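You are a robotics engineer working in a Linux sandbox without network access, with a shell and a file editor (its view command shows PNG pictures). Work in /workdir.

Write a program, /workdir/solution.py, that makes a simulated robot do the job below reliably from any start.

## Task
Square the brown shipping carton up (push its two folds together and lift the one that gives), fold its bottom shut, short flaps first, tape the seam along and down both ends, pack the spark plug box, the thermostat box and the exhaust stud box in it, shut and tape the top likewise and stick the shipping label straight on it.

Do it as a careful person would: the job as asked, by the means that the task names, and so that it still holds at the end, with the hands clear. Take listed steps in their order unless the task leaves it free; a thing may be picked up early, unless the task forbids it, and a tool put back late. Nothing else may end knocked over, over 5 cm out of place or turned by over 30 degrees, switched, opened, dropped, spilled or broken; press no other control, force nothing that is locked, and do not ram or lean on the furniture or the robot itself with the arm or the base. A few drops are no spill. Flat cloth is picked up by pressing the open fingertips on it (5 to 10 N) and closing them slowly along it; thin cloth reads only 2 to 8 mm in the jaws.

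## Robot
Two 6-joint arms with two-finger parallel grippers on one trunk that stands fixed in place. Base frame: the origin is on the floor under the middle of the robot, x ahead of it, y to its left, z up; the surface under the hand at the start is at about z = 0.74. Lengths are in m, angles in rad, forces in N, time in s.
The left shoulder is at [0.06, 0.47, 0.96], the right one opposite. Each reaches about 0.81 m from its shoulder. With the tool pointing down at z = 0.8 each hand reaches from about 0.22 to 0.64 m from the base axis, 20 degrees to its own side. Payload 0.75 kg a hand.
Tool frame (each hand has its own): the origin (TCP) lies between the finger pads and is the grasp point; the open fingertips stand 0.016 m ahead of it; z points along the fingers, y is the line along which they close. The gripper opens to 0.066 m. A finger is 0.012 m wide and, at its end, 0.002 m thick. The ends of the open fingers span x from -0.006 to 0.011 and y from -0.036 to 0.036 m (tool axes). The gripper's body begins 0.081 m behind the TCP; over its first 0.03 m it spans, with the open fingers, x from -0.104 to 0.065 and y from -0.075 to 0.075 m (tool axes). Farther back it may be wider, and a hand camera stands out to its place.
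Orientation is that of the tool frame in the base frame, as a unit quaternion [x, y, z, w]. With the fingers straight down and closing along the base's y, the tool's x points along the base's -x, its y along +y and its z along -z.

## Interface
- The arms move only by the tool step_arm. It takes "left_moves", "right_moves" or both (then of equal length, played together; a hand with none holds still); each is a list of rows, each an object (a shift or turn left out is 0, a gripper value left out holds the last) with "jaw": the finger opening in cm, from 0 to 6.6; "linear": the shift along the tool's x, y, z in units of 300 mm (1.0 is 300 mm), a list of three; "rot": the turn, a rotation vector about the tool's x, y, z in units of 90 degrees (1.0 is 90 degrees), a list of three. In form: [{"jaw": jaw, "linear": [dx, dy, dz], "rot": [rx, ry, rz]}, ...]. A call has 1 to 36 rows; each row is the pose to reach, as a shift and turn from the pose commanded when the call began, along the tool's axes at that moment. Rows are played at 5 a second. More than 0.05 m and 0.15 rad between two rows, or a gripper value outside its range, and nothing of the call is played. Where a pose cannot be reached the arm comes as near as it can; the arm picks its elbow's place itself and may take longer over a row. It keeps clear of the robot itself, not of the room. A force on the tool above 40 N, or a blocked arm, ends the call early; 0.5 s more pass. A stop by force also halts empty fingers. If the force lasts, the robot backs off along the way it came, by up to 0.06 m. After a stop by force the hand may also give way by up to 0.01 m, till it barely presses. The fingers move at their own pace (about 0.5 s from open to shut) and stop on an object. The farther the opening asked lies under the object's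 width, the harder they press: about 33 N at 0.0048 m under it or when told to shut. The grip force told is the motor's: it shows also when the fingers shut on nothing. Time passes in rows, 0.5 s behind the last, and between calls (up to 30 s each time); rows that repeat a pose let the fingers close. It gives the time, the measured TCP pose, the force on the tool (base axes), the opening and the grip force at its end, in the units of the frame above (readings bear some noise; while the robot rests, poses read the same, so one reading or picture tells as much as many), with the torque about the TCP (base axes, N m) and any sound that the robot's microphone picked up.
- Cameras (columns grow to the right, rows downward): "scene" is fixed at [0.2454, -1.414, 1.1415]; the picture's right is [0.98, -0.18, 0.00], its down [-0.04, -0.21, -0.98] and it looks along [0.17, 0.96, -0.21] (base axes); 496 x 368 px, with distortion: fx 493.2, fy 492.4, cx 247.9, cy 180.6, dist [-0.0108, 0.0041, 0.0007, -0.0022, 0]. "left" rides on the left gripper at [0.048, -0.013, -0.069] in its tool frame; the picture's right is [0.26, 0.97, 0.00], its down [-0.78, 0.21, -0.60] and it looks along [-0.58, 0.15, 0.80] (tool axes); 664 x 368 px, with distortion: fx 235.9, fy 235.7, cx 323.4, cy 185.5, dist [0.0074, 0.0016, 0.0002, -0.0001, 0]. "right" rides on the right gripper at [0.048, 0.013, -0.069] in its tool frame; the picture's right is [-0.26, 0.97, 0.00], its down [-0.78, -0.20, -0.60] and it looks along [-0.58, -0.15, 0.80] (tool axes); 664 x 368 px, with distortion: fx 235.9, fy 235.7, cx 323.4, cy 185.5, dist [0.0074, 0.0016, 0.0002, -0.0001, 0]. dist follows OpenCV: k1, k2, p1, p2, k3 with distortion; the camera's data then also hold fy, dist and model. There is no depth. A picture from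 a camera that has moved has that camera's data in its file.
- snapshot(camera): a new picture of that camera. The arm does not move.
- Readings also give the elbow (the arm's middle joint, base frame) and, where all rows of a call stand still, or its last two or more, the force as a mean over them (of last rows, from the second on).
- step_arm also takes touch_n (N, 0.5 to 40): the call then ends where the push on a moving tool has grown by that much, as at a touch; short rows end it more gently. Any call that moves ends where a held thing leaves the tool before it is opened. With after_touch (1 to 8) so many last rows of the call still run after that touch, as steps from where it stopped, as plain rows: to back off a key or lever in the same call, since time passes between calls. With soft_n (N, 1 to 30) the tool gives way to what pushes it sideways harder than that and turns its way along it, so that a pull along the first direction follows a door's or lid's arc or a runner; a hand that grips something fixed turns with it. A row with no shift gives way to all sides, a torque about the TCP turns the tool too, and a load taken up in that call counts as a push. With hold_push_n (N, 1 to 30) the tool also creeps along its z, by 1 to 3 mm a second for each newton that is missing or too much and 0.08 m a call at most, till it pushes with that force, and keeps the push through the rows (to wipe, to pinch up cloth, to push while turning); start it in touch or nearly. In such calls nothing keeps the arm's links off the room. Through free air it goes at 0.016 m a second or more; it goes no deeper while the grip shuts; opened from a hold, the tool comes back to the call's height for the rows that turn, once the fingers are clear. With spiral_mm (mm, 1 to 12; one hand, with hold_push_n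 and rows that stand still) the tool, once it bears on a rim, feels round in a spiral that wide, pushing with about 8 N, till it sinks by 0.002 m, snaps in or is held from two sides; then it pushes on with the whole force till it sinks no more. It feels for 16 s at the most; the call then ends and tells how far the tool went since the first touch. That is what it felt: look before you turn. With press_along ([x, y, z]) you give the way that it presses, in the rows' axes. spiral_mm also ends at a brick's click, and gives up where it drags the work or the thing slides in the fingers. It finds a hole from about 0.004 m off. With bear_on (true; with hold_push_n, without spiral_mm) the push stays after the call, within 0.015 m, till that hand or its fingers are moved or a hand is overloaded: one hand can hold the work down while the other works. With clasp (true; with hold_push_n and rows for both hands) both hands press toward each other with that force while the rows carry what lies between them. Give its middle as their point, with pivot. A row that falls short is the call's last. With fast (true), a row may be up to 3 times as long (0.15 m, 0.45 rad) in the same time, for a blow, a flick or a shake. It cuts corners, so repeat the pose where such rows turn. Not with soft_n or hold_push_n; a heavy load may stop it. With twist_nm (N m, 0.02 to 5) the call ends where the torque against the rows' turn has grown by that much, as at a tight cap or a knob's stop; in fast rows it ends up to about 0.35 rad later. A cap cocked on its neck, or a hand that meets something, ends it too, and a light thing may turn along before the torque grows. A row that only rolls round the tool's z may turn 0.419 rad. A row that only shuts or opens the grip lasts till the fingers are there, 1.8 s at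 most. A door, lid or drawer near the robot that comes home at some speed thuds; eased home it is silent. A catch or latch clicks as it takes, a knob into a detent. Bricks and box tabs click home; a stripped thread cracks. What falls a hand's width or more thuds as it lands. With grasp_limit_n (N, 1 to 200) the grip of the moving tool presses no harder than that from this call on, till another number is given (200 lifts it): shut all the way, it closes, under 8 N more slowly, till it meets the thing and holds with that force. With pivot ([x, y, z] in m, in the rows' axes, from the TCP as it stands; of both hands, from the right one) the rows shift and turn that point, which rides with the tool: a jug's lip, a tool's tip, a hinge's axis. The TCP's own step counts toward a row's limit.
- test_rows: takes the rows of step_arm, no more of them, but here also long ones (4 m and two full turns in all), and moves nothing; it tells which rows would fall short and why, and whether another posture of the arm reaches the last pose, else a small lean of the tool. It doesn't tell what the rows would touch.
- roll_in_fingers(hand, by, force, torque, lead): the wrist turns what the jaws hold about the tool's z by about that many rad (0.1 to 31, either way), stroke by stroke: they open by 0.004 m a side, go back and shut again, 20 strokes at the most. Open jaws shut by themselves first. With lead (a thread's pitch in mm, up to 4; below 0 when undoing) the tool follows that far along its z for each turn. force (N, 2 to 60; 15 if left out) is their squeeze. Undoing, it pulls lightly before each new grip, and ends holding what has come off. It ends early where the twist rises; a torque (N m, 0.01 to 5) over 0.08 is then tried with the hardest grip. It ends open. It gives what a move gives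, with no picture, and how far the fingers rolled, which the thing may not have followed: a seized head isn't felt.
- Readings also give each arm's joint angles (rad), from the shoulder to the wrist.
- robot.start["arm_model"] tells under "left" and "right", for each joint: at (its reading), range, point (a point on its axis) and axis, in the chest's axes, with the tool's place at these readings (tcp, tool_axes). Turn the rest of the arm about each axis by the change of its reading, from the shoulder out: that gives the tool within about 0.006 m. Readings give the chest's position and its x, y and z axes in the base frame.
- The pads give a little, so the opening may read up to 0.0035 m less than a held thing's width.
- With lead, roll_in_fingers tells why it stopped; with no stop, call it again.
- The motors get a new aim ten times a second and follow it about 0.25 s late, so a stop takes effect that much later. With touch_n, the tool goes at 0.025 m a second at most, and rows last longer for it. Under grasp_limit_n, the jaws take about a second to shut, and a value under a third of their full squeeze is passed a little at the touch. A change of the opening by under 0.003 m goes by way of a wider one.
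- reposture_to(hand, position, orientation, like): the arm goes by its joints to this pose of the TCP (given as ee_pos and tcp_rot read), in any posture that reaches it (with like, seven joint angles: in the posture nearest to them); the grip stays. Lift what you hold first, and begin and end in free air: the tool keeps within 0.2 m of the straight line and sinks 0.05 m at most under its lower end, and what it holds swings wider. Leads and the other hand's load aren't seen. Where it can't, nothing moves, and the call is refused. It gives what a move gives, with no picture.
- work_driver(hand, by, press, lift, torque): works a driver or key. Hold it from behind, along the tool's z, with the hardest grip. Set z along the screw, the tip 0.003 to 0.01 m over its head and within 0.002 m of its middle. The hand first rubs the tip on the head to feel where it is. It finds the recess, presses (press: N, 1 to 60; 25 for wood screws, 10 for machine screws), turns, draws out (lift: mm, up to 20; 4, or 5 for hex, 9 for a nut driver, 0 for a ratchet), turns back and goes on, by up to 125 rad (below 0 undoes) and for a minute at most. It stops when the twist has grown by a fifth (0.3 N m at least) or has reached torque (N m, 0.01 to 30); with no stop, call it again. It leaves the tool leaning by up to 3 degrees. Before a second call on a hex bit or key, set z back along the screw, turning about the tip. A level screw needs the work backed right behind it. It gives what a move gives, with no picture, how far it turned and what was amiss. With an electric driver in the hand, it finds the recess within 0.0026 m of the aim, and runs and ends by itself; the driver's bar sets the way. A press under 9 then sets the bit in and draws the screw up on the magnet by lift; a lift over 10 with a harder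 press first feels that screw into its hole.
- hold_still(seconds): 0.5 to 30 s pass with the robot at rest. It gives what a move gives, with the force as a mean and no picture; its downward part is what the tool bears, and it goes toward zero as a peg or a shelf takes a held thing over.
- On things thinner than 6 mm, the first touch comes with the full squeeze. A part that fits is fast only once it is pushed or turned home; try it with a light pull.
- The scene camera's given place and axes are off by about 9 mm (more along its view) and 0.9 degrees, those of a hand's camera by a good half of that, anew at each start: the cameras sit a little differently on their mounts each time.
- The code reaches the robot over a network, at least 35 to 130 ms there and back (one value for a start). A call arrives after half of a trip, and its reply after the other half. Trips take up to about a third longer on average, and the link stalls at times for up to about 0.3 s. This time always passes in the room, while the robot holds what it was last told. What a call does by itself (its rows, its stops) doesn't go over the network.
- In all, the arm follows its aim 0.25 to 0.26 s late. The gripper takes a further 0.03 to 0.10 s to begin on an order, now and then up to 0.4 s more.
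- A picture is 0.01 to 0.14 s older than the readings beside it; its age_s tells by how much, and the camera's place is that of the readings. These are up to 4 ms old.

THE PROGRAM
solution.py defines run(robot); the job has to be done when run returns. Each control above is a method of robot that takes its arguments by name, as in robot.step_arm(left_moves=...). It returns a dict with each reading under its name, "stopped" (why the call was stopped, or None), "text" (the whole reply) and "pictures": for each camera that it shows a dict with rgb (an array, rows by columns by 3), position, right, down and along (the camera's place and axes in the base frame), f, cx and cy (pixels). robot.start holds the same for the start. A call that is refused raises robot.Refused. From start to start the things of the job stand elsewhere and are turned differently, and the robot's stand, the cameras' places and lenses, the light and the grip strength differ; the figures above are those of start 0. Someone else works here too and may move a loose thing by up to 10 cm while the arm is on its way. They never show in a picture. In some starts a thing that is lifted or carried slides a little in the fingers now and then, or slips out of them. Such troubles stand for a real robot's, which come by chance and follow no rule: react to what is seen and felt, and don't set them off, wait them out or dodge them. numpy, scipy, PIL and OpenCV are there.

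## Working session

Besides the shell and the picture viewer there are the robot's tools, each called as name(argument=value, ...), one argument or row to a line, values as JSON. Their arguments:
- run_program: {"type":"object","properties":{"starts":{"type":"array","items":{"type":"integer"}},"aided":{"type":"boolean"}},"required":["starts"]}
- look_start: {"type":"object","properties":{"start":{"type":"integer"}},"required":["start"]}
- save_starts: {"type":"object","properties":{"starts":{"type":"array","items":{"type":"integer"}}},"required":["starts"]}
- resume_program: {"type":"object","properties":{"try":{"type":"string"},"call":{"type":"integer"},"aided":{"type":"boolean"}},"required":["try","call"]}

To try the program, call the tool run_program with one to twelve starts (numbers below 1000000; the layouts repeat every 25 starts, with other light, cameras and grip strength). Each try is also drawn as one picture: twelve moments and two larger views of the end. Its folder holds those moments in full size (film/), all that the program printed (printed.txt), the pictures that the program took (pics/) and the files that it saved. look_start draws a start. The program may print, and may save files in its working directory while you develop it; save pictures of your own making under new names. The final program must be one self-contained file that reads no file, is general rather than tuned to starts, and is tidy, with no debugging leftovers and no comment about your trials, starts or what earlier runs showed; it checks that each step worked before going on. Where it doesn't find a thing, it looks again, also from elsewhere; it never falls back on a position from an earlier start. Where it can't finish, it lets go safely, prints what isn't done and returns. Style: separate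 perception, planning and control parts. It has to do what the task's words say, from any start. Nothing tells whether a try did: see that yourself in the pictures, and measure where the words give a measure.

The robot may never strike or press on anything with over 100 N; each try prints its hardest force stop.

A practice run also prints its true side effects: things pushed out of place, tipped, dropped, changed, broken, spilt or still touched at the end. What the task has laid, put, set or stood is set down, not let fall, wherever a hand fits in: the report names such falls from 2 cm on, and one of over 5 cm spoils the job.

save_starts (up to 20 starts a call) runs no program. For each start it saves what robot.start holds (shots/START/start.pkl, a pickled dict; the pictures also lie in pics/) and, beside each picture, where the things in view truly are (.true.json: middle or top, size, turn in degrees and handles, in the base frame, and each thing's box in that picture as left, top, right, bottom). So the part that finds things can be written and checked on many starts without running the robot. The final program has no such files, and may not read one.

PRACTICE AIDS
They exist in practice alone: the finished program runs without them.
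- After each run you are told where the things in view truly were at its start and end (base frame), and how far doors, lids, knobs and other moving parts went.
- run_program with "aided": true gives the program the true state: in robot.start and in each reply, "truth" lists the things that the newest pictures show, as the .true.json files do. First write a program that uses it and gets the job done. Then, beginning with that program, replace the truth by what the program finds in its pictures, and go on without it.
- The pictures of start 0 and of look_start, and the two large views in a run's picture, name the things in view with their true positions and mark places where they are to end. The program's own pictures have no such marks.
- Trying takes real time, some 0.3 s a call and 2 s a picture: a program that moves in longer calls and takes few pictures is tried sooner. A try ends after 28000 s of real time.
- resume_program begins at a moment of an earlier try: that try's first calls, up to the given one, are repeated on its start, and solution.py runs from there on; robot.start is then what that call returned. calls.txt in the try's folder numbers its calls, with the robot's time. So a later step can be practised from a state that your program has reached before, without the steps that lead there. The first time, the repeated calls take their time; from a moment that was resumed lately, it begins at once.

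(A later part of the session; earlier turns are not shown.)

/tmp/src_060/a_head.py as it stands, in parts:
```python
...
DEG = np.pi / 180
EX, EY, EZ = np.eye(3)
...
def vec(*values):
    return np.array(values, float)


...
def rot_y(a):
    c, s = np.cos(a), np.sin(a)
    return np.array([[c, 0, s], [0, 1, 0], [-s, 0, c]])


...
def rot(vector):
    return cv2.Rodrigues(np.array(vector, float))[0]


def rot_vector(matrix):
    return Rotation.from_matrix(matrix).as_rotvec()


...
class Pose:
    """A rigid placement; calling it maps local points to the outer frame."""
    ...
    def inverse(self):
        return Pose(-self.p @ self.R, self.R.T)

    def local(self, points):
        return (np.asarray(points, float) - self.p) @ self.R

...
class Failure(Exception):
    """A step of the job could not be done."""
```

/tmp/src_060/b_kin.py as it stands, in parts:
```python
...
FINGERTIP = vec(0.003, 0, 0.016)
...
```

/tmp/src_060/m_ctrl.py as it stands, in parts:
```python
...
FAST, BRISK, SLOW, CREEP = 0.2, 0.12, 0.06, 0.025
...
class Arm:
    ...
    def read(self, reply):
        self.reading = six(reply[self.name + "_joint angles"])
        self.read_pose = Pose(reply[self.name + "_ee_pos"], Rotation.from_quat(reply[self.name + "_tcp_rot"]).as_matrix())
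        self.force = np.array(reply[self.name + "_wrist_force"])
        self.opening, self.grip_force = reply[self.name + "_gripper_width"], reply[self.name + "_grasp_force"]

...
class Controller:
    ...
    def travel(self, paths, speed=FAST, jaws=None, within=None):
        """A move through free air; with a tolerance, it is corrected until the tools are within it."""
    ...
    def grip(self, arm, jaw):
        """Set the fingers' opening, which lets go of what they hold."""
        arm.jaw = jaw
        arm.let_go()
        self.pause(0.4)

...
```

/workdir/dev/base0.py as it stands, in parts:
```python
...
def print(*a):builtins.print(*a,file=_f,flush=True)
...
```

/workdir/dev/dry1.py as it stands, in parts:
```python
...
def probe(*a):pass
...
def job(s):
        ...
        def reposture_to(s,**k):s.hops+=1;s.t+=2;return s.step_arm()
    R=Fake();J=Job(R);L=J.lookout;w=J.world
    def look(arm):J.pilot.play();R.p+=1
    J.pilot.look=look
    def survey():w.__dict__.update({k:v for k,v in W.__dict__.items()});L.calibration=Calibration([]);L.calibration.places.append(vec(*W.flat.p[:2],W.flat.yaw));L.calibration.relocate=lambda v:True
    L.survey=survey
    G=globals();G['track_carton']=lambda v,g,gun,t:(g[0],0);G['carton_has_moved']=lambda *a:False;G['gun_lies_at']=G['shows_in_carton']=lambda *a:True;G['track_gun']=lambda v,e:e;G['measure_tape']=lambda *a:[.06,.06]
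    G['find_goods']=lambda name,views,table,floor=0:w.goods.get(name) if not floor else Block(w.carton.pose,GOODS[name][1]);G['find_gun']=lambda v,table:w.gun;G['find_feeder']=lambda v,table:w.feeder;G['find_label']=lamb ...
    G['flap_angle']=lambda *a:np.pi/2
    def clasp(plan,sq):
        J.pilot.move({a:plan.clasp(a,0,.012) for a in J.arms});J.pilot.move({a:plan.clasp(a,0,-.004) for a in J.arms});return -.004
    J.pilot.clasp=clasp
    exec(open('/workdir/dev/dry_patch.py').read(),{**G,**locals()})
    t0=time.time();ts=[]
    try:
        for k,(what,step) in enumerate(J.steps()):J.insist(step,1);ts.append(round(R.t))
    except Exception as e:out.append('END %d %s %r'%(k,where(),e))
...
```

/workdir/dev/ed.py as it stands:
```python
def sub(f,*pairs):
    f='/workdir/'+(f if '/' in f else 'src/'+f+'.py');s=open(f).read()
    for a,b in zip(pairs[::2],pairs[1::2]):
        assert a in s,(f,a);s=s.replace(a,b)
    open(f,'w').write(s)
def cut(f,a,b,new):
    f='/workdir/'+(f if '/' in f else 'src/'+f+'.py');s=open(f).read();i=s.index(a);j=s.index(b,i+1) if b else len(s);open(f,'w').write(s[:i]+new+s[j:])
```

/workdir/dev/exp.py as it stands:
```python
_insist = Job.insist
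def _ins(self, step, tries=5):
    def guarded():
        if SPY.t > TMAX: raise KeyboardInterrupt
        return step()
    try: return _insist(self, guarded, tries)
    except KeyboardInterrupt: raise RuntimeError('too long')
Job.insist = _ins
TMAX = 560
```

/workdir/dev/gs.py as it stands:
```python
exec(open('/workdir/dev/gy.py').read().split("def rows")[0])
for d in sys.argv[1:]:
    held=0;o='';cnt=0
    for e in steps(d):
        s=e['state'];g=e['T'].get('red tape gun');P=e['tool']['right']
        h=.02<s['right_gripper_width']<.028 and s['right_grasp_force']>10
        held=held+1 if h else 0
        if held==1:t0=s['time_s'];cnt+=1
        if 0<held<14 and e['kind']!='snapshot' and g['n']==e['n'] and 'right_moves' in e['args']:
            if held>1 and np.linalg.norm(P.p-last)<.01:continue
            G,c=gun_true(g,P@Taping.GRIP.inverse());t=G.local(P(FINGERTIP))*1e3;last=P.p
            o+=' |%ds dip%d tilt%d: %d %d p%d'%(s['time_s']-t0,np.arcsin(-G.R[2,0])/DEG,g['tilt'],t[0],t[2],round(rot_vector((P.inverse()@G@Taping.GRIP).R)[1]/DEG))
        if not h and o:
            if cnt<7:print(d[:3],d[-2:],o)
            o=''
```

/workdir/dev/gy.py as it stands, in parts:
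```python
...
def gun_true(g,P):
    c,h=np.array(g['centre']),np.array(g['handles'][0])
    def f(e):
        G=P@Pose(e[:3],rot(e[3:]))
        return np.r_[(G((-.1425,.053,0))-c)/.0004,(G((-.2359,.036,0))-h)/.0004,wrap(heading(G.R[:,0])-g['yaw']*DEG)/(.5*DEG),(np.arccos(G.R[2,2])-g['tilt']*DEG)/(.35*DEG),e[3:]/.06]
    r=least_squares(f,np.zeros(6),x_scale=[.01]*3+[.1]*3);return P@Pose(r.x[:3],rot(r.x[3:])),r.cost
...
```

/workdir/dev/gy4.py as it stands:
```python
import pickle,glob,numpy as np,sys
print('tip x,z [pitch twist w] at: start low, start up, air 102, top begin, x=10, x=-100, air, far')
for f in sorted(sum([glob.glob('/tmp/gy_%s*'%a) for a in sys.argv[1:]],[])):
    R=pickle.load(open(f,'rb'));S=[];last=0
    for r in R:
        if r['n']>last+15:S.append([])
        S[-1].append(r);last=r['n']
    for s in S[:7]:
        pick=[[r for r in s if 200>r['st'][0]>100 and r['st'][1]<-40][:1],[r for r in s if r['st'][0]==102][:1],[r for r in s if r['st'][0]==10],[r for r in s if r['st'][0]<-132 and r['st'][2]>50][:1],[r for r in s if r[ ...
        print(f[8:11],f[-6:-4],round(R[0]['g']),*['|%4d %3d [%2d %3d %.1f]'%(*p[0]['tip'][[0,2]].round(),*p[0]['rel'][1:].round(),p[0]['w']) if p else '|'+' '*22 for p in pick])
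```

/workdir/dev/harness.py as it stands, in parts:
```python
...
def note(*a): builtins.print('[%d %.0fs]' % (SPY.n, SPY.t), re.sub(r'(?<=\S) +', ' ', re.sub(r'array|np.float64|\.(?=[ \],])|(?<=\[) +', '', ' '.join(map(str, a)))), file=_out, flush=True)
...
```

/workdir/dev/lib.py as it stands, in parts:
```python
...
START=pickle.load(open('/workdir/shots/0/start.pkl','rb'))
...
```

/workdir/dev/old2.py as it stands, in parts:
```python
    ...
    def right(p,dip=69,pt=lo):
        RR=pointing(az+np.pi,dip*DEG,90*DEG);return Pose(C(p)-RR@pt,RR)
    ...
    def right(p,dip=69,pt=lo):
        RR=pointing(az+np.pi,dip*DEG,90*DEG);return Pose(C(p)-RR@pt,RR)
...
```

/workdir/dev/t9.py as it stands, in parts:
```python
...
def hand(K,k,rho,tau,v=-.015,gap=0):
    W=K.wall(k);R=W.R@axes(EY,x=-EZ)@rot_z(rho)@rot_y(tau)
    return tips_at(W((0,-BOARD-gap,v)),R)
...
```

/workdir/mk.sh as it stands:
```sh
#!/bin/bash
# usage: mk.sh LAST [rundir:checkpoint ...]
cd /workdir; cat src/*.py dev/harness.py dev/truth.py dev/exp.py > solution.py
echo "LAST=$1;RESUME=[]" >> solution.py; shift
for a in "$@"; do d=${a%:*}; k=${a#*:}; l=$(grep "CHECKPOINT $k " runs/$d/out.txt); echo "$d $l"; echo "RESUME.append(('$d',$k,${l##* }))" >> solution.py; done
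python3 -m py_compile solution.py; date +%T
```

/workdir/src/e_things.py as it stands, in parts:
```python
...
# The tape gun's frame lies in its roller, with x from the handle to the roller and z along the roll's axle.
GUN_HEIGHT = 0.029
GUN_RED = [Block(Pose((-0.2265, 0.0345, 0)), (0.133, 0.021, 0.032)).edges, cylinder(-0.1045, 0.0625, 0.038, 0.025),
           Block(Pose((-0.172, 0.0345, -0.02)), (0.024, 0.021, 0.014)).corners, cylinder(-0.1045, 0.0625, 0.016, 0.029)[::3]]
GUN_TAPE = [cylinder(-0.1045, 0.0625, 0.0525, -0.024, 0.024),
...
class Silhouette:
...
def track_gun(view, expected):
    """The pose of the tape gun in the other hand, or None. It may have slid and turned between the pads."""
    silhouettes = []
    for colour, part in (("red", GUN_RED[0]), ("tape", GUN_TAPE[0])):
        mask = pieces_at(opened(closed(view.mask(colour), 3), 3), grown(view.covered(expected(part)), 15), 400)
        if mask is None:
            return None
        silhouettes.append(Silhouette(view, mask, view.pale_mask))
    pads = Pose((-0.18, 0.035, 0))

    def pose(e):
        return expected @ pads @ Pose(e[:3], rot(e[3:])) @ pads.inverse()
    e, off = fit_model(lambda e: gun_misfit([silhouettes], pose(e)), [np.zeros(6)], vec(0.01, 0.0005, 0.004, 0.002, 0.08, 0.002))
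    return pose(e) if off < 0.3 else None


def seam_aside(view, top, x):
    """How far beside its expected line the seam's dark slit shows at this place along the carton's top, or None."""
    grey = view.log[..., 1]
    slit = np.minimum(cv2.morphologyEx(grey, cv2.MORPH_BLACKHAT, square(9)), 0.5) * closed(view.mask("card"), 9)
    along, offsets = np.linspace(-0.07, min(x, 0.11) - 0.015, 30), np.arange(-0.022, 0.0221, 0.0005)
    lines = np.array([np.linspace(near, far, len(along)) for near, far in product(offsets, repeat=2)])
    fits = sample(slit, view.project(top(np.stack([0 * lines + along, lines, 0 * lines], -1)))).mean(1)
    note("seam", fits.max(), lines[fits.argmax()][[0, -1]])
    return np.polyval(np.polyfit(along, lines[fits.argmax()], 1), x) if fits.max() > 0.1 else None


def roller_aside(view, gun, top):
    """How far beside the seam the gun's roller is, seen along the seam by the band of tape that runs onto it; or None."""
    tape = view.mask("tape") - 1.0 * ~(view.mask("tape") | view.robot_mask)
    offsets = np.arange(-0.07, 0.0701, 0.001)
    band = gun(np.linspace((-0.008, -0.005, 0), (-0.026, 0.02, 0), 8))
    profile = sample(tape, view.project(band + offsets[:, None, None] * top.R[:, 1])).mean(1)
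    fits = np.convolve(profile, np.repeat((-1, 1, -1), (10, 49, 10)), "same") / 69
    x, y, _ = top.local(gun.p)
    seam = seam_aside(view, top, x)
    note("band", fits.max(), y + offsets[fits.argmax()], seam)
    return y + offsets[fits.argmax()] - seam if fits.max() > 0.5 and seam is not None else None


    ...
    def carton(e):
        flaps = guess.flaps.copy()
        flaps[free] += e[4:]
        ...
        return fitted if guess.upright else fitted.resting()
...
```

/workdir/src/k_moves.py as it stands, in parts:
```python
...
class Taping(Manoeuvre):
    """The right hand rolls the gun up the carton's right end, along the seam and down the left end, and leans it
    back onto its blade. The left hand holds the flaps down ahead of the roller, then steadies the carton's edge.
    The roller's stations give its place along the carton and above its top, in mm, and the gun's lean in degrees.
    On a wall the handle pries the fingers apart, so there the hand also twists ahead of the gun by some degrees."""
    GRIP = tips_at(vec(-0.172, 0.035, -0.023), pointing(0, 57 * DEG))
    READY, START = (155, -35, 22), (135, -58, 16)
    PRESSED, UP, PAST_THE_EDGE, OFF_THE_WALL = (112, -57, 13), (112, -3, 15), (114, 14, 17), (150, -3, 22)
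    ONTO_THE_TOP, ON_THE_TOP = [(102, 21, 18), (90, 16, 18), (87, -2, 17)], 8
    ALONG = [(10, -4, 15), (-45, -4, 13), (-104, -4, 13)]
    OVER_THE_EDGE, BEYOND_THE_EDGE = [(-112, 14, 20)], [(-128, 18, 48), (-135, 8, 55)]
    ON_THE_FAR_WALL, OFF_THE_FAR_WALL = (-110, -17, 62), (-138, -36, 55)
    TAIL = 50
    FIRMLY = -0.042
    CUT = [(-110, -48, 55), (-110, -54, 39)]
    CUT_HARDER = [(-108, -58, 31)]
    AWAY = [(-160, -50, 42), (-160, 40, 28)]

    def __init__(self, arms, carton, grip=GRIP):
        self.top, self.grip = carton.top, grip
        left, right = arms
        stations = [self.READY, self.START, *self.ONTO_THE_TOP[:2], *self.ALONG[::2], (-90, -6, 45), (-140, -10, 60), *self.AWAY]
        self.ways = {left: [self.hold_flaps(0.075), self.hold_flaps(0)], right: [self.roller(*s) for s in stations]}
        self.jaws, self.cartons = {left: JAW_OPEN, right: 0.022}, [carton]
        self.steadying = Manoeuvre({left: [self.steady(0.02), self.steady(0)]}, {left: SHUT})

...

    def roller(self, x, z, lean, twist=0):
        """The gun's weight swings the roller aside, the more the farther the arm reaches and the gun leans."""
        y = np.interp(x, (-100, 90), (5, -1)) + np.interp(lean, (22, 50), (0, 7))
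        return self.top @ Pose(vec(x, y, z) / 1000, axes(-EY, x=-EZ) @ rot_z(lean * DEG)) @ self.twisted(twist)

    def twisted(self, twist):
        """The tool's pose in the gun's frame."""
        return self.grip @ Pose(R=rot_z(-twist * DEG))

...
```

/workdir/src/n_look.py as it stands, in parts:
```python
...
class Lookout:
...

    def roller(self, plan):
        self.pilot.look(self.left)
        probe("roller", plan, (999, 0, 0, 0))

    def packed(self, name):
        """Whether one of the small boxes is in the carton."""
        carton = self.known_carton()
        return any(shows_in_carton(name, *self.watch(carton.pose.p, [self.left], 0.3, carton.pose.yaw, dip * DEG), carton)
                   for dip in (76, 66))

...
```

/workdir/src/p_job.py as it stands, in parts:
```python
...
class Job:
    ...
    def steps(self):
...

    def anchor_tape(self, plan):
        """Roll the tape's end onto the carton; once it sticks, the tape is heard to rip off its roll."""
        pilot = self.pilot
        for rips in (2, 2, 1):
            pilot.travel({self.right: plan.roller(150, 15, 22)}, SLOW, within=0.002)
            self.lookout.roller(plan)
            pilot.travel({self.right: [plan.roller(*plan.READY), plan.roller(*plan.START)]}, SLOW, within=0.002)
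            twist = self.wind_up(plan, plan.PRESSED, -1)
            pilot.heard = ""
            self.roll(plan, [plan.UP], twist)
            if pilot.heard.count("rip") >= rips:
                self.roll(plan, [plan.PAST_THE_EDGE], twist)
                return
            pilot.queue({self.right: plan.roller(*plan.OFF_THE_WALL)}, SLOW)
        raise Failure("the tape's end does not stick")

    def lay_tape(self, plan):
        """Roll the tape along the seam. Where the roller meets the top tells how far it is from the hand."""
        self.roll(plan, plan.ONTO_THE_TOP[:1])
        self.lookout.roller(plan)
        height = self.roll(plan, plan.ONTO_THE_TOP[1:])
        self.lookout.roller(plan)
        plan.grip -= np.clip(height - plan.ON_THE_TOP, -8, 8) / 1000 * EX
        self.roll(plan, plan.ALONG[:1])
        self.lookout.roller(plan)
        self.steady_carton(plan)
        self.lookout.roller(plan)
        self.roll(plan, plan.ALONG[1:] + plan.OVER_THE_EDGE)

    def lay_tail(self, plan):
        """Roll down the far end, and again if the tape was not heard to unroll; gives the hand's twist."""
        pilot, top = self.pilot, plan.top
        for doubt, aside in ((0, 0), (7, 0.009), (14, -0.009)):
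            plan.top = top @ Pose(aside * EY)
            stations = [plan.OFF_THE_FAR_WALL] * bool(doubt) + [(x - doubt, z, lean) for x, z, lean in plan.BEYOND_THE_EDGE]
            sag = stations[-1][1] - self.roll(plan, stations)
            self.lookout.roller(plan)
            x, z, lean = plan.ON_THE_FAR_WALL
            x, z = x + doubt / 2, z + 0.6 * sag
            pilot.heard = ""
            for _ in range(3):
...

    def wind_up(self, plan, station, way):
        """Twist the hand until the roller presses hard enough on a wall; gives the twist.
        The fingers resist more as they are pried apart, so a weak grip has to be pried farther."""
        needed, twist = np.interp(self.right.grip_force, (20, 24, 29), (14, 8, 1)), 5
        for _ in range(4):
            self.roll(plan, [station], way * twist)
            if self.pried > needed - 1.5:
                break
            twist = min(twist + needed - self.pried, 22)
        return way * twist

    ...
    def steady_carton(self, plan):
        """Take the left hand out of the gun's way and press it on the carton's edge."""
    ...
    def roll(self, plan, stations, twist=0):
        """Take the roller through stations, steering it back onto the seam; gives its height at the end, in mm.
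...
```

```bash
cd /workdir; export OMP_NUM_THREADS=1; cat > /tmp/e.py <<'EOF'
exec(open('/workdir/dev/ed.py').read())
sub('e_things','''    note("seam", fits.max(), lines[fits.argmax()][[0, -1]])
''','','''    note("band", fits.max(), y + offsets[fits.argmax()], seam)
''','''    note("band", round(fits.max(), 2), round(y + offsets[fits.argmax()], 4), seam and round(seam, 4))
''','''    pads = Pose((-0.18, 0.035, 0))

''','''
''','expected @ pads @ Pose(e[:3], rot(e[3:])) @ pads.inverse()','expected @ GUN_NECK @ Pose(e[:3], rot(e[3:])) @ GUN_NECK.inverse()',
'GUN_HEIGHT = 0.029\n','GUN_HEIGHT = 0.029\nGUN_NECK = Pose((-0.18, 0.035, 0))\n')
sub('k_moves','vec(-0.172, 0.035, -0.023)','vec(-0.173, 0.035, -0.0205)',
'READY, START = (155, -35, 22), (135, -58, 16)','READY, START = (150, 15, 22), (135, -58, 16)',
'''    PRESSED, UP, PAST_THE_EDGE, OFF_THE_WALL = (112, -57, 13), (112, -3, 15), (114, 14, 17), (150, -3, 22)
''','''    OFF_THE_WALL, PRESSED, UP, PAST_THE_EDGE = (150, -45, 20), (112, -57, 13), (112, -3, 15), (114, 14, 17)
''','''    ALONG = [(10, -4, 15), (-45, -4, 13), (-104, -4, 13)]
    OVER_THE_EDGE, BEYOND_THE_EDGE = [(-112, 14, 20)], [(-128, 18, 48), (-135, 8, 55)]
''','''    TO_THE_MIDDLE, TO_THE_EDGE = [(50, -4, 16), (10, -4, 15)], [(-45, -4, 13), (-104, -4, 13), (-112, 14, 20)]
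    BEYOND_THE_EDGE = [(-128, 18, 48), (-135, 8, 55)]
''','''        self.top, self.grip = carton.top, grip
''','''        self.top, self.grip, self.aside = carton.top, grip, 0
''','*self.ALONG[::2], (-90','self.TO_THE_MIDDLE[1], self.TO_THE_EDGE[1],\n                    (-90',
'y = np.interp(x, (-100, 90), (5, -1)) + np.interp(lean, (22, 50), (0, 7))','y = self.aside + np.interp(x, (-100, 10, 90), (5, 4, 0)) + np.interp(lean, (22, 50), (0, 7))',
'''    def twisted(self''','''    def allow_for(self, aside):
        """Take it that the gun has swung between the pads, so that its roller is so many mm beside the seam."""
        self.grip = GUN_NECK @ Pose(R=rot_y(aside / 1000 / GUN_NECK.p[0])) @ GUN_NECK.inverse() @ self.grip

    def twisted(self''')
cut('p_job','    def anchor_tape','    def wind_up','''    def anchor_tape(self, plan):
        """Roll the tape's end onto the carton; once it sticks, the tape is heard to rip off its roll."""
        pilot, arm = self.pilot, self.right
        for rips in (2, 2, 1):
            pilot.travel({arm: plan.roller(*plan.READY)}, SLOW, within=0.002)
            plan.allow_for(self.lookout.roller(plan))
            pilot.travel({arm: [plan.roller(*plan.OFF_THE_WALL), plan.roller(*plan.START)]}, SLOW, within=0.002)
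            twist = self.wind_up(plan, plan.PRESSED, -1)
            pilot.heard = ""
            self.roll(plan, [plan.UP], twist)
            if pilot.heard.count("rip") >= rips:
                self.roll(plan, [plan.PAST_THE_EDGE], twist)
                return
        raise Failure("the tape's end does not stick")

    def lay_tape(self, plan):
        """Roll the tape along the seam, steering by sight for as long as the left hand is ahead of the roller.
        Where the roller meets the top tells how far it is from the hand."""
        self.roll(plan, plan.ONTO_THE_TOP[:1])
        plan.allow_for(self.lookout.roller(plan))
        height = self.roll(plan, plan.ONTO_THE_TOP[1:])
        plan.grip -= np.clip(height - plan.ON_THE_TOP, -8, 8) / 1000 * EX
        for station in plan.TO_THE_MIDDLE:
            plan.aside -= 0.7 * self.lookout.roller(plan)
            self.roll(plan, [station])
        plan.aside -= 0.7 * self.lookout.roller(plan)
        self.steady_carton(plan)
        self.roll(plan, plan.TO_THE_EDGE)

    def lay_tail(self, plan):
        """Roll down the far end, and again a little aside if the tape was not heard to unroll; gives the hand's twist."""
        pilot, steered = self.pilot, plan.aside
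        for doubt, aside in ((0, 0), (7, 9), (14, -9)):
            plan.aside = 0.4 * steered + aside
            pilot.heard = ""
            (x, z, lean), height = self.meet_far_wall(plan, doubt)
            twist = self.wind_up(plan, (x, z, lean), 1)
            if height > plan.LOW_ON_THE_WALL:
                pilot.heard = ""
            while height > 3 - plan.TAIL and z > -plan.TAIL:
                z -= min(20, height + plan.TAIL)
                height = self.roll(plan, [(x, z, lean)], twist)
            if "rip" in pilot.heard:
                break
        return twist

    def meet_far_wall(self, plan, doubt):
        """Take the roller round the far edge and press it on the wall below, the more widely and firmly the greater
        the doubt, in mm. Gives the station that it was sent to and the height that it has."""
        round_the_edge = [plan.OFF_THE_FAR_WALL] * bool(doubt) + [(x - doubt, z, lean) for x, z, lean in plan.BEYOND_THE_EDGE]
        sag = round_the_edge[-1][1] - self.roll(plan, round_the_edge)
        x, z, lean = plan.ON_THE_FAR_WALL + vec(doubt / 2, 0.6 * sag, 0)
        off = x - 17 - 1.5 * doubt
        height = self.roll(plan, [(off, z, lean - 3), (x, z, lean)])
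        if height > plan.ON_THE_EDGE:
            z -= 12
            height = self.roll(plan, [(off - 6, z + 12, lean - 3), (off - 6, z, lean - 3), (x, z, lean)])
        return (x, z, lean), height

''')
sub('k_moves','    TAIL = 50\n','    ON_THE_EDGE, LOW_ON_THE_WALL, TAIL = -8, -36, 50\n')
cut('n_look','    def roller(','    def packed(self','''    def roller(self, plan):
        """How many mm beside the seam the left hand sees the gun's roller; 0 if it does not see that."""
        aside = roller_aside(self.pilot.look(self.left), self.right.pose @ plan.grip.inverse(), plan.top)
        probe("roller", plan, (999, 0, 0, 0))
        return np.clip(1000 * (aside or 0), -30, 30)

''')
EOF
python3 /tmp/e.py; sed -i "s/G\['flap_angle'\]=lambda \*a:np.pi\/2/G['roller_aside']=lambda *a:0/" dev/dry1.py; cat dev/dry_patch.py; python3 dev/dry1.py 2 4; sed -i 's/^TMAX = .*/TMAX = 400/' dev/exp.py; ./mk.sh 5 056_start27:4
```

```text
2: 911 calls 335 pics 87 hops 0 cpu 47 merit 0.2 390,-180,-90 360,20,-75 380,-185,-62 380,-185,-62
4: 971 calls 365 pics 95 hops 4 cpu 42 merit 0.3 350,-180,-96 360,0,-75 360,-170,-59 360,-170,-59
056_start27 [156 292s] CHECKPOINT 4 292.0
07:40:17
```

resume_program(
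  try="056_start27",
  call=156,
  aided=true,
)

```text
start 27: the program ran to its end; ended at 528 s after 120 calls; force stops 0; side effects: none; picture: runs/062_start27/film.png
truly, at the start (base frame, m): brown shipping carton middle [0.416, -0.079, 0.742], turned -101.0 degrees; spark plug box middle [0.552, 0.275, 0.76], turned 171.0 degrees; brown shipping carton inside top [0.372, -0.07, 0.818], turned -101.0 degrees; thermostat box middle [0.351, 0.173, 0.76], turned 173.0 degrees; exhaust stud box middle [0.495, 0.115, 0.755], turned 145.0 degrees; shipping label middle [0.627, 0.085, 0.815], turned -66.0 degrees; brown shipping carton back bottom flap middle [0.299, -0.208, 0.751], turned to 0.0 degrees (shut 90.0, open 0.0); brown shipping carton front bottom flap middle [0.329, -0.061, 0.742], turned to 0.0 degrees (shut 90.0, open 0.0); brown shipping carton left bottom flap middle [0.34, -0.028, 0.748], turned to 0.0 degrees (shut 90.0, open 0.0); brown shipping carton back wall middle [0.387, -0.226, 0.751], turned to 178.0 degrees (shut 90.0, open 0.0); brown shipping carton left wall middle [0.423, -0.044, 0.748], turned to 2.0 degrees (shut 90.0, open 0.0); brown shipping carton back top flap middle [0.474, -0.243, 0.751], turned to 0.0 degrees (shut 90.0, open 0.0); brown shipping carton front top flap middle [0.503, -0.096, 0.742], turned to 0.0 degrees (shut 90.0, open 0.0); brown shipping carton left top flap middle [0.506, -0.061, 0.748], turned to 0.0 degrees (shut 90.0, open 0.0); label feeder middle [0.657, 0.099, 0.777], turned -66.0 degrees
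truly, at the end (base frame, m): brown shipping carton middle [0.31, -0.212, 0.866], turned -58.0 degrees; spark plug box middle [0.552, 0.275, 0.76], turned 171.0 degrees; brown shipping carton inside top [0.375, -0.171, 0.911], turned -58.0 degrees; thermostat box middle [0.371, 0.376, 0.76], turned 179.0 degrees; exhaust stud box middle [0.504, 0.391, 0.755], turned 90.0 degrees; shipping label middle [0.627, 0.085, 0.815], turned -66.0 degrees; brown shipping carton left bottom flap middle [0.336, -0.112, 0.913], turned to 90.6 degrees (shut 90.0, open 0.0); brown shipping carton right bottom flap middle [0.417, -0.236, 0.912], turned to 91.2 degrees (shut 90.0, open 0.0); brown shipping carton left wall middle [0.318, -0.079, 0.866], turned to 87.4 degrees (shut 90.0, open 0.0); brown shipping carton right wall middle [0.436, -0.269, 0.866], turned to 87.4 degrees (shut 90.0, open 0.0); brown shipping carton front bottom flap middle [0.342, -0.192, 0.917], turned to 90.1 degrees (shut 90.0, open 0.0); brown shipping carton back bottom flap middle [0.411, -0.156, 0.917], turned to 90.3 degrees (shut 90.0, open 0.0); brown shipping carton right top flap middle [0.436, -0.269, 0.782], turned to 0.1 degrees (shut 90.0, open 0.0); brown shipping carton left top flap middle [0.318, -0.079, 0.782], turned to 0.0 degrees (shut 90.0, open 0.0); brown shipping carton back wall middle [0.444, -0.136, 0.866], turned to 92.6 degrees (shut 90.0, open 0.0); brown shipping carton front top flap middle [0.31, -0.212, 0.778], turned to 0.4 degrees (shut 90.0, open 0.0)
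truly, parts that move: brown shipping carton back bottom flap turns from 90 (shut) to 0 (open) degrees: 0 at the start, 0 to 90.4 on the way, 90.3 at the end; brown shipping carton front bottom flap turns from 90 (shut) to 0 (open) degrees: 0 at the start, 0 to 90.3 on the way, 90.1 at the end; brown shipping carton left bottom flap turns from 90 (shut) to 0 (open) degrees: 0 at the start, 0 to 90.7 on the way, 90.6 at the end; brown shipping carton back wall turns from 90 (shut) to 0 (open) degrees: 178 at the start, 91.9 to 178 on the way, 92.6 at the end; brown shipping carton left wall turns from 90 (shut) to 0 (open) degrees: 2 at the start, 2 to 88.1 on the way, 87.4 at the end; brown shipping carton back top flap turns from 90 (shut) to 0 (open) degrees: 0 at the start, 0 to 1.7 on the way, 0.4 at the end; brown shipping carton front top flap turns from 90 (shut) to 0 (open) degrees: 0 at the start, -0.4 to 0.4 on the way, 0.4 at the end; brown shipping carton left top flap turns from 90 (shut) to 0 (open) degrees: 0 at the start, 0 to 0 on the way, 0 at the end
ok 5
```

```bash
cd /workdir; cat > dev/r.sh <<'EOF'
#!/bin/bash
# taping lines
grep -E "roll|band|TAPE|TROUBLE|held gun|Traceback|stopped" /workdir/runs/$1*/out.txt -h | sed -E 's/ [0-9]+s\] roll/]/; s/ K [-0-9,]+//; s/999,0,0,0/look/' | cut -c1-130
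EOF
chmod +x dev/r.sh; dev/r.sh 062
```

```text
[188 346s] held gun true 4,-4,-20 seen 3,0,-26
[198 359s] band 0.9 -0.0034 -0.0027
[198] look true 145,-1,15 read 150,0,15 lean 22,0 F 1,4,-11 w22.0 
[201] 112,-57,13,-5 true 125,-1,-56 read 120,0,-57 lean 15,0 F 4,4,-14 w22.7 
[202] 112,-57,13,-15 true 125,-6,-54 read 119,1,-54 lean 15,-2 F 7,-10,-9 w24.8 rip
[203] 112,-57,13,-16 true 125,-7,-54 read 122,1,-53 lean 15,-2 F 4,2,-5 w25.3 
[204] 112,-3,15,-16 true 118,-7,1 read 115,3,2 lean 16,-2 F 4,0,-12 w25.3 rip
[208 376s] band 0.83 -0.0074 -0.0033
[208] look true 150,-5,13 read 152,0,16 lean 22,-1 F -1,-9,-6 w22.0 
[211] 112,-57,13,-5 true 124,-2,-61 read 120,-2,-58 lean 15,0 F 8,5,-12 w22.7 
[212] 112,-57,13,-15 true 124,-9,-61 read 119,-1,-56 lean 15,-2 F 5,-3,-7 w25.0 
[213] 112,-57,13,-17 true 122,-10,-61 read 120,-1,-56 lean 14,-3 F 7,-8,-6 w25.5 
[214] 112,-3,15,-17 true 125,-13,-10 read 118,-2,-5 lean 17,-3 F 6,1,-15 w25.5 rip, rip
[215] 114,14,17,-17 true 65,5,9 read 72,11,17 lean 3,1 F 2,-1,-12 w22.0 rip
[216] 102,21,18,0 true 100,-6,12 read 103,0,20 lean 17,-1 F 1,-7,-6 w22.0 
[217 396s] band 0.7 -0.0072 -0.004
[217] look true 101,-5,12 read 103,0,20 lean 18,0 F 1,-7,-6 w22.0 
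[218] 90,16,18,0 true 91,-3,9 read 93,1,17 lean 18,0 F -3,13,6 w21.7 
[219] 87,-2,17,0 true 90,-2,8 read 89,11,15 lean 18,0 F -6,9,19 w21.7 
[220 399s] band 0.86 -0.0049 -0.0046
[220] look true 90,-2,8 read 92,11,8 lean 18,0 F -6,9,19 w21.7 
[221] 50,-4,16,0 true 58,-4,8 read 59,7,9 lean 18,0 F 7,-9,-3 w21.7 rip
[222 402s] band 0.78 -0.0081 -0.0041
[222] look true 58,-4,8 read 59,7,9 lean 18,0 F 7,-9,-3 w21.7 
[223] 10,-4,15,0 true 17,-1,9 read 18,14,9 lean 17,-1 F 9,-9,-1 w21.7 rip
[224 405s] band 0.86 -0.0014 -0.0035
[224] look true 15,1,8 read 18,14,9 lean 17,-1 F 9,-9,-1 w21.7 
[228] -45,-4,13,0 true -39,0,9 read -38,12,9 lean 15,0 F 10,-8,-1 w21.7 rip, rip
[229] -104,-4,13,0 true -97,-1,9 read -97,13,9 lean 15,-1 F 10,-8,0 w21.7 rip, rip
[230] -112,14,20,0 true -115,-9,11 read -115,4,11 lean 20,-2 F 13,-11,-12 w21.7 
[231] -128,18,48,0 true -134,-3,10 read -132,11,11 lean 48,-2 F 23,-12,-11 w21.7 
[232] -135,8,55,0 true -142,-2,-1 read -140,11,0 lean 54,-1 F 23,-13,-8 w21.7 
[233] -127,-12,59,0 true -130,5,-24 read -130,11,-20 lean 58,1 F -4,2,2 w21.7 
[234] -110,-12,62,0 true -126,1,-25 read -120,11,-15 lean 57,0 F -26,13,-5 w22.5 
[235] -110,-12,62,5 true -127,1,-36 read -120,15,-24 lean 56,-1 F 21,-12,-5 w23.8 
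[236] -110,-12,62,11 true -127,-2,-29 read -120,13,-15 lean 55,-1 F -28,15,-6 w24.8 
[237] -110,-12,62,13 true -127,-4,-35 read -121,14,-23 lean 57,-2 F 16,-13,-5 w25.3 rip
[238] -110,-32,62,13 true -126,-4,-55 read -122,13,-45 lean 57,-2 F -9,3,2 w25.5 rip
[239] -110,-38,62,13 true -126,-4,-60 read -121,13,-50 lean 57,-2 F -9,1,2 w25.5 
[240] -110,-48,55,13 true -126,-6,-61 read -121,12,-51 lean 50,-3 F -26,13,-5 w25.5 
[241] -110,-54,39,13 true -132,-8,-62 read -123,10,-53 lean 34,-2 F -22,12,-2 w25.5 snap
[242] -160,-50,42,0 true -197,-4,-80 read -164,11,-57 lean 31,-2 F 21,-11,-8 w24.5 
[265 512s] !! stopped in row 29 (right hand) the force on the tool changed by as much as was asked; the commanded pose now lies on
[275 526s] TAPE [0.063 0.063]
```

```bash
cd /workdir; export OMP_NUM_THREADS=1; python3 dev/gs.py 062; python3 dev/gy.py 062_start27; python3 dev/gy4.py 062; cat > /tmp/a.py <<'EOF'
exec(open('/workdir/dev/gy.py').read().split("def rows")[0])
for e in steps(sys.argv[1]):
    g=e['T'].get('red tape gun')
    if g and (e['n'] in(174,) or int(sys.argv[2])<=e['n']<=int(sys.argv[3])) and e['kind']!='snapshot' or e['n']==174:
        P=e['tool']['right'];G,c=gun_true(g,P@Taping.GRIP.inverse())
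        print(e['n'],e['state']['time_s'],g['n'],g['centre'],g['yaw'],g['tilt'],e['state']['right_gripper_width'],(G.local(P(FINGERTIP))*1e3).round(),(rot_vector((P.inverse()@G@Taping.GRIP).R)/DEG).round())
EOF
python3 /tmp/a.py 062 242 268
```

```text
062 62  |0s dip0 tilt0: -177 -20 p0 |2s dip3 tilt4: -176 -19 p3 |10s dip58 tilt91: -177 -19 p6 |11s dip68 tilt93: -177 -19 p6 |12s dip69 tilt95: -177 -19 p6
062 62  |0s dip0 tilt1: -173 -19 p0 |3s dip3 tilt5: -174 -19 p3 |4s dip4 tilt4: -173 -19 p3 |6s dip4 tilt4: -173 -19 p3 |12s dip0 tilt0: -173 -19 p-1
tip x,z [pitch twist w] at: start low, start up, air 102, top begin, x=10, x=-100, air, far
062 27 22 |-178 -20 [ 6  -3 22.7] |-187 -23 [ 4   1 22.0] |-188 -24 [ 1   0 21.7] |-186 -26 [ 2   0 21.7] |-188 -27 [ 3   3 22.5] |-191 -28 [ 1  16 25.5]
174 319.6 174 [0.454, -0.536, 0.769] 10.0 0 0.066 [-144.   60.  204.] [ -1. -47. -10.]
242 456.9 242 [0.259, 0.017, 0.99] -58.0 93 0.0245 [-193.   37.  -27.] [-0.  3. 13.]
243 458.9 243 [0.27, -0.014, 1.098] -58.0 92 0.0243 [-193.   38.  -28.] [-0.  3. 12.]
244 460.4 244 [0.27, -0.014, 1.099] -58.0 92 0.0243 [-193.   38.  -28.] [-0.  3. 12.]
245 468.3 245 [0.617, -0.35, 1.035] -10.0 51 0.0232 [-189.   36.  -22.] [ 1.  3. 10.]
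246 472.0 246 [0.472, -0.543, 0.837] 2.0 5 0.0232 [-191.   37.  -22.] [8. 1. 5.]
247 474.0 247 [0.473, -0.543, 0.809] 2.0 4 0.0232 [-192.   37.  -22.] [6. 1. 5.]
248 480.4 248 [0.474, -0.542, 0.773] 4.0 2 0.0225 [-192.   35.  -22.] [4. 0. 5.]
249 481.5 249 [0.475, -0.545, 0.769] 5.0 0 0.0445 [-192.   38.  -17.] [2. 0. 5.]
250 483.5 250 [0.475, -0.545, 0.769] 5.0 0 0.0445 [-220.   38.   24.] [2. 0. 5.]
251 485.4 251 [0.475, -0.545, 0.769] 5.0 0 0.0655 [-156.  -43.  180.] [-21.  15.   8.]
252 486.4 252 [0.475, -0.545, 0.769] 5.0 0 0.0655 [-154.  -76.  187.] [-29.  10.   5.]
253 489.6 253 [0.475, -0.545, 0.769] 5.0 0 0.0655 [-167.   65.  207.] [ -0. -46.  -4.]
255 493.6 255 [0.475, -0.545, 0.769] 5.0 0 0.0445 [-201.   35.   33.] [0. 1. 1.]
257 496.1 257 [0.475, -0.545, 0.769] 5.0 0 0.0445 [-168.   34.  -18.] [0. 0. 1.]
258 496.9 258 [0.475, -0.545, 0.769] 5.0 0 0.0445 [-170.   36.  -20.] [0. 0. 1.]
259 497.6 259 [0.475, -0.545, 0.769] 5.0 0 0.0445 [-171.   34.  -19.] [0. 1. 0.]
260 498.4 260 [0.475, -0.545, 0.769] 5.0 0 0.0442 [-172.   35.  -20.] [0. 0. 0.]
261 499.5 261 [0.475, -0.543, 0.769] 6.0 1 0.0217 [-173.   35.  -19.] [ 1. -0. -1.]
262 502.5 262 [0.474, -0.544, 0.82] 5.0 5 0.022 [-174.   36.  -20.] [ 3.  3. -2.]
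263 503.8 263 [0.45, -0.538, 0.831] 9.0 4 0.022 [-173.   35.  -19.] [1. 3. 0.]
264 505.8 264 [0.45, -0.538, 0.802] 9.0 4 0.022 [-174.   36.  -20.] [ 1.  3. -0.]
265 512.1 265 [0.45, -0.537, 0.769] 9.0 0 0.022 [-174.   34.  -19.] [-0. -1.  1.]
266 513.3 266 [0.45, -0.537, 0.769] 9.0 0 0.044 [-175.   36.  -20.] [ 0. -1.  1.]
267 515.6 267 [0.45, -0.537, 0.769] 9.0 0 0.044 [-197.   32.   29.] [-1.  0.  1.]
268 519.1 268 [0.45, -0.537, 0.769] 9.0 0 0.066 [-144.   53.  208.] [ -2. -46. -10.]
```

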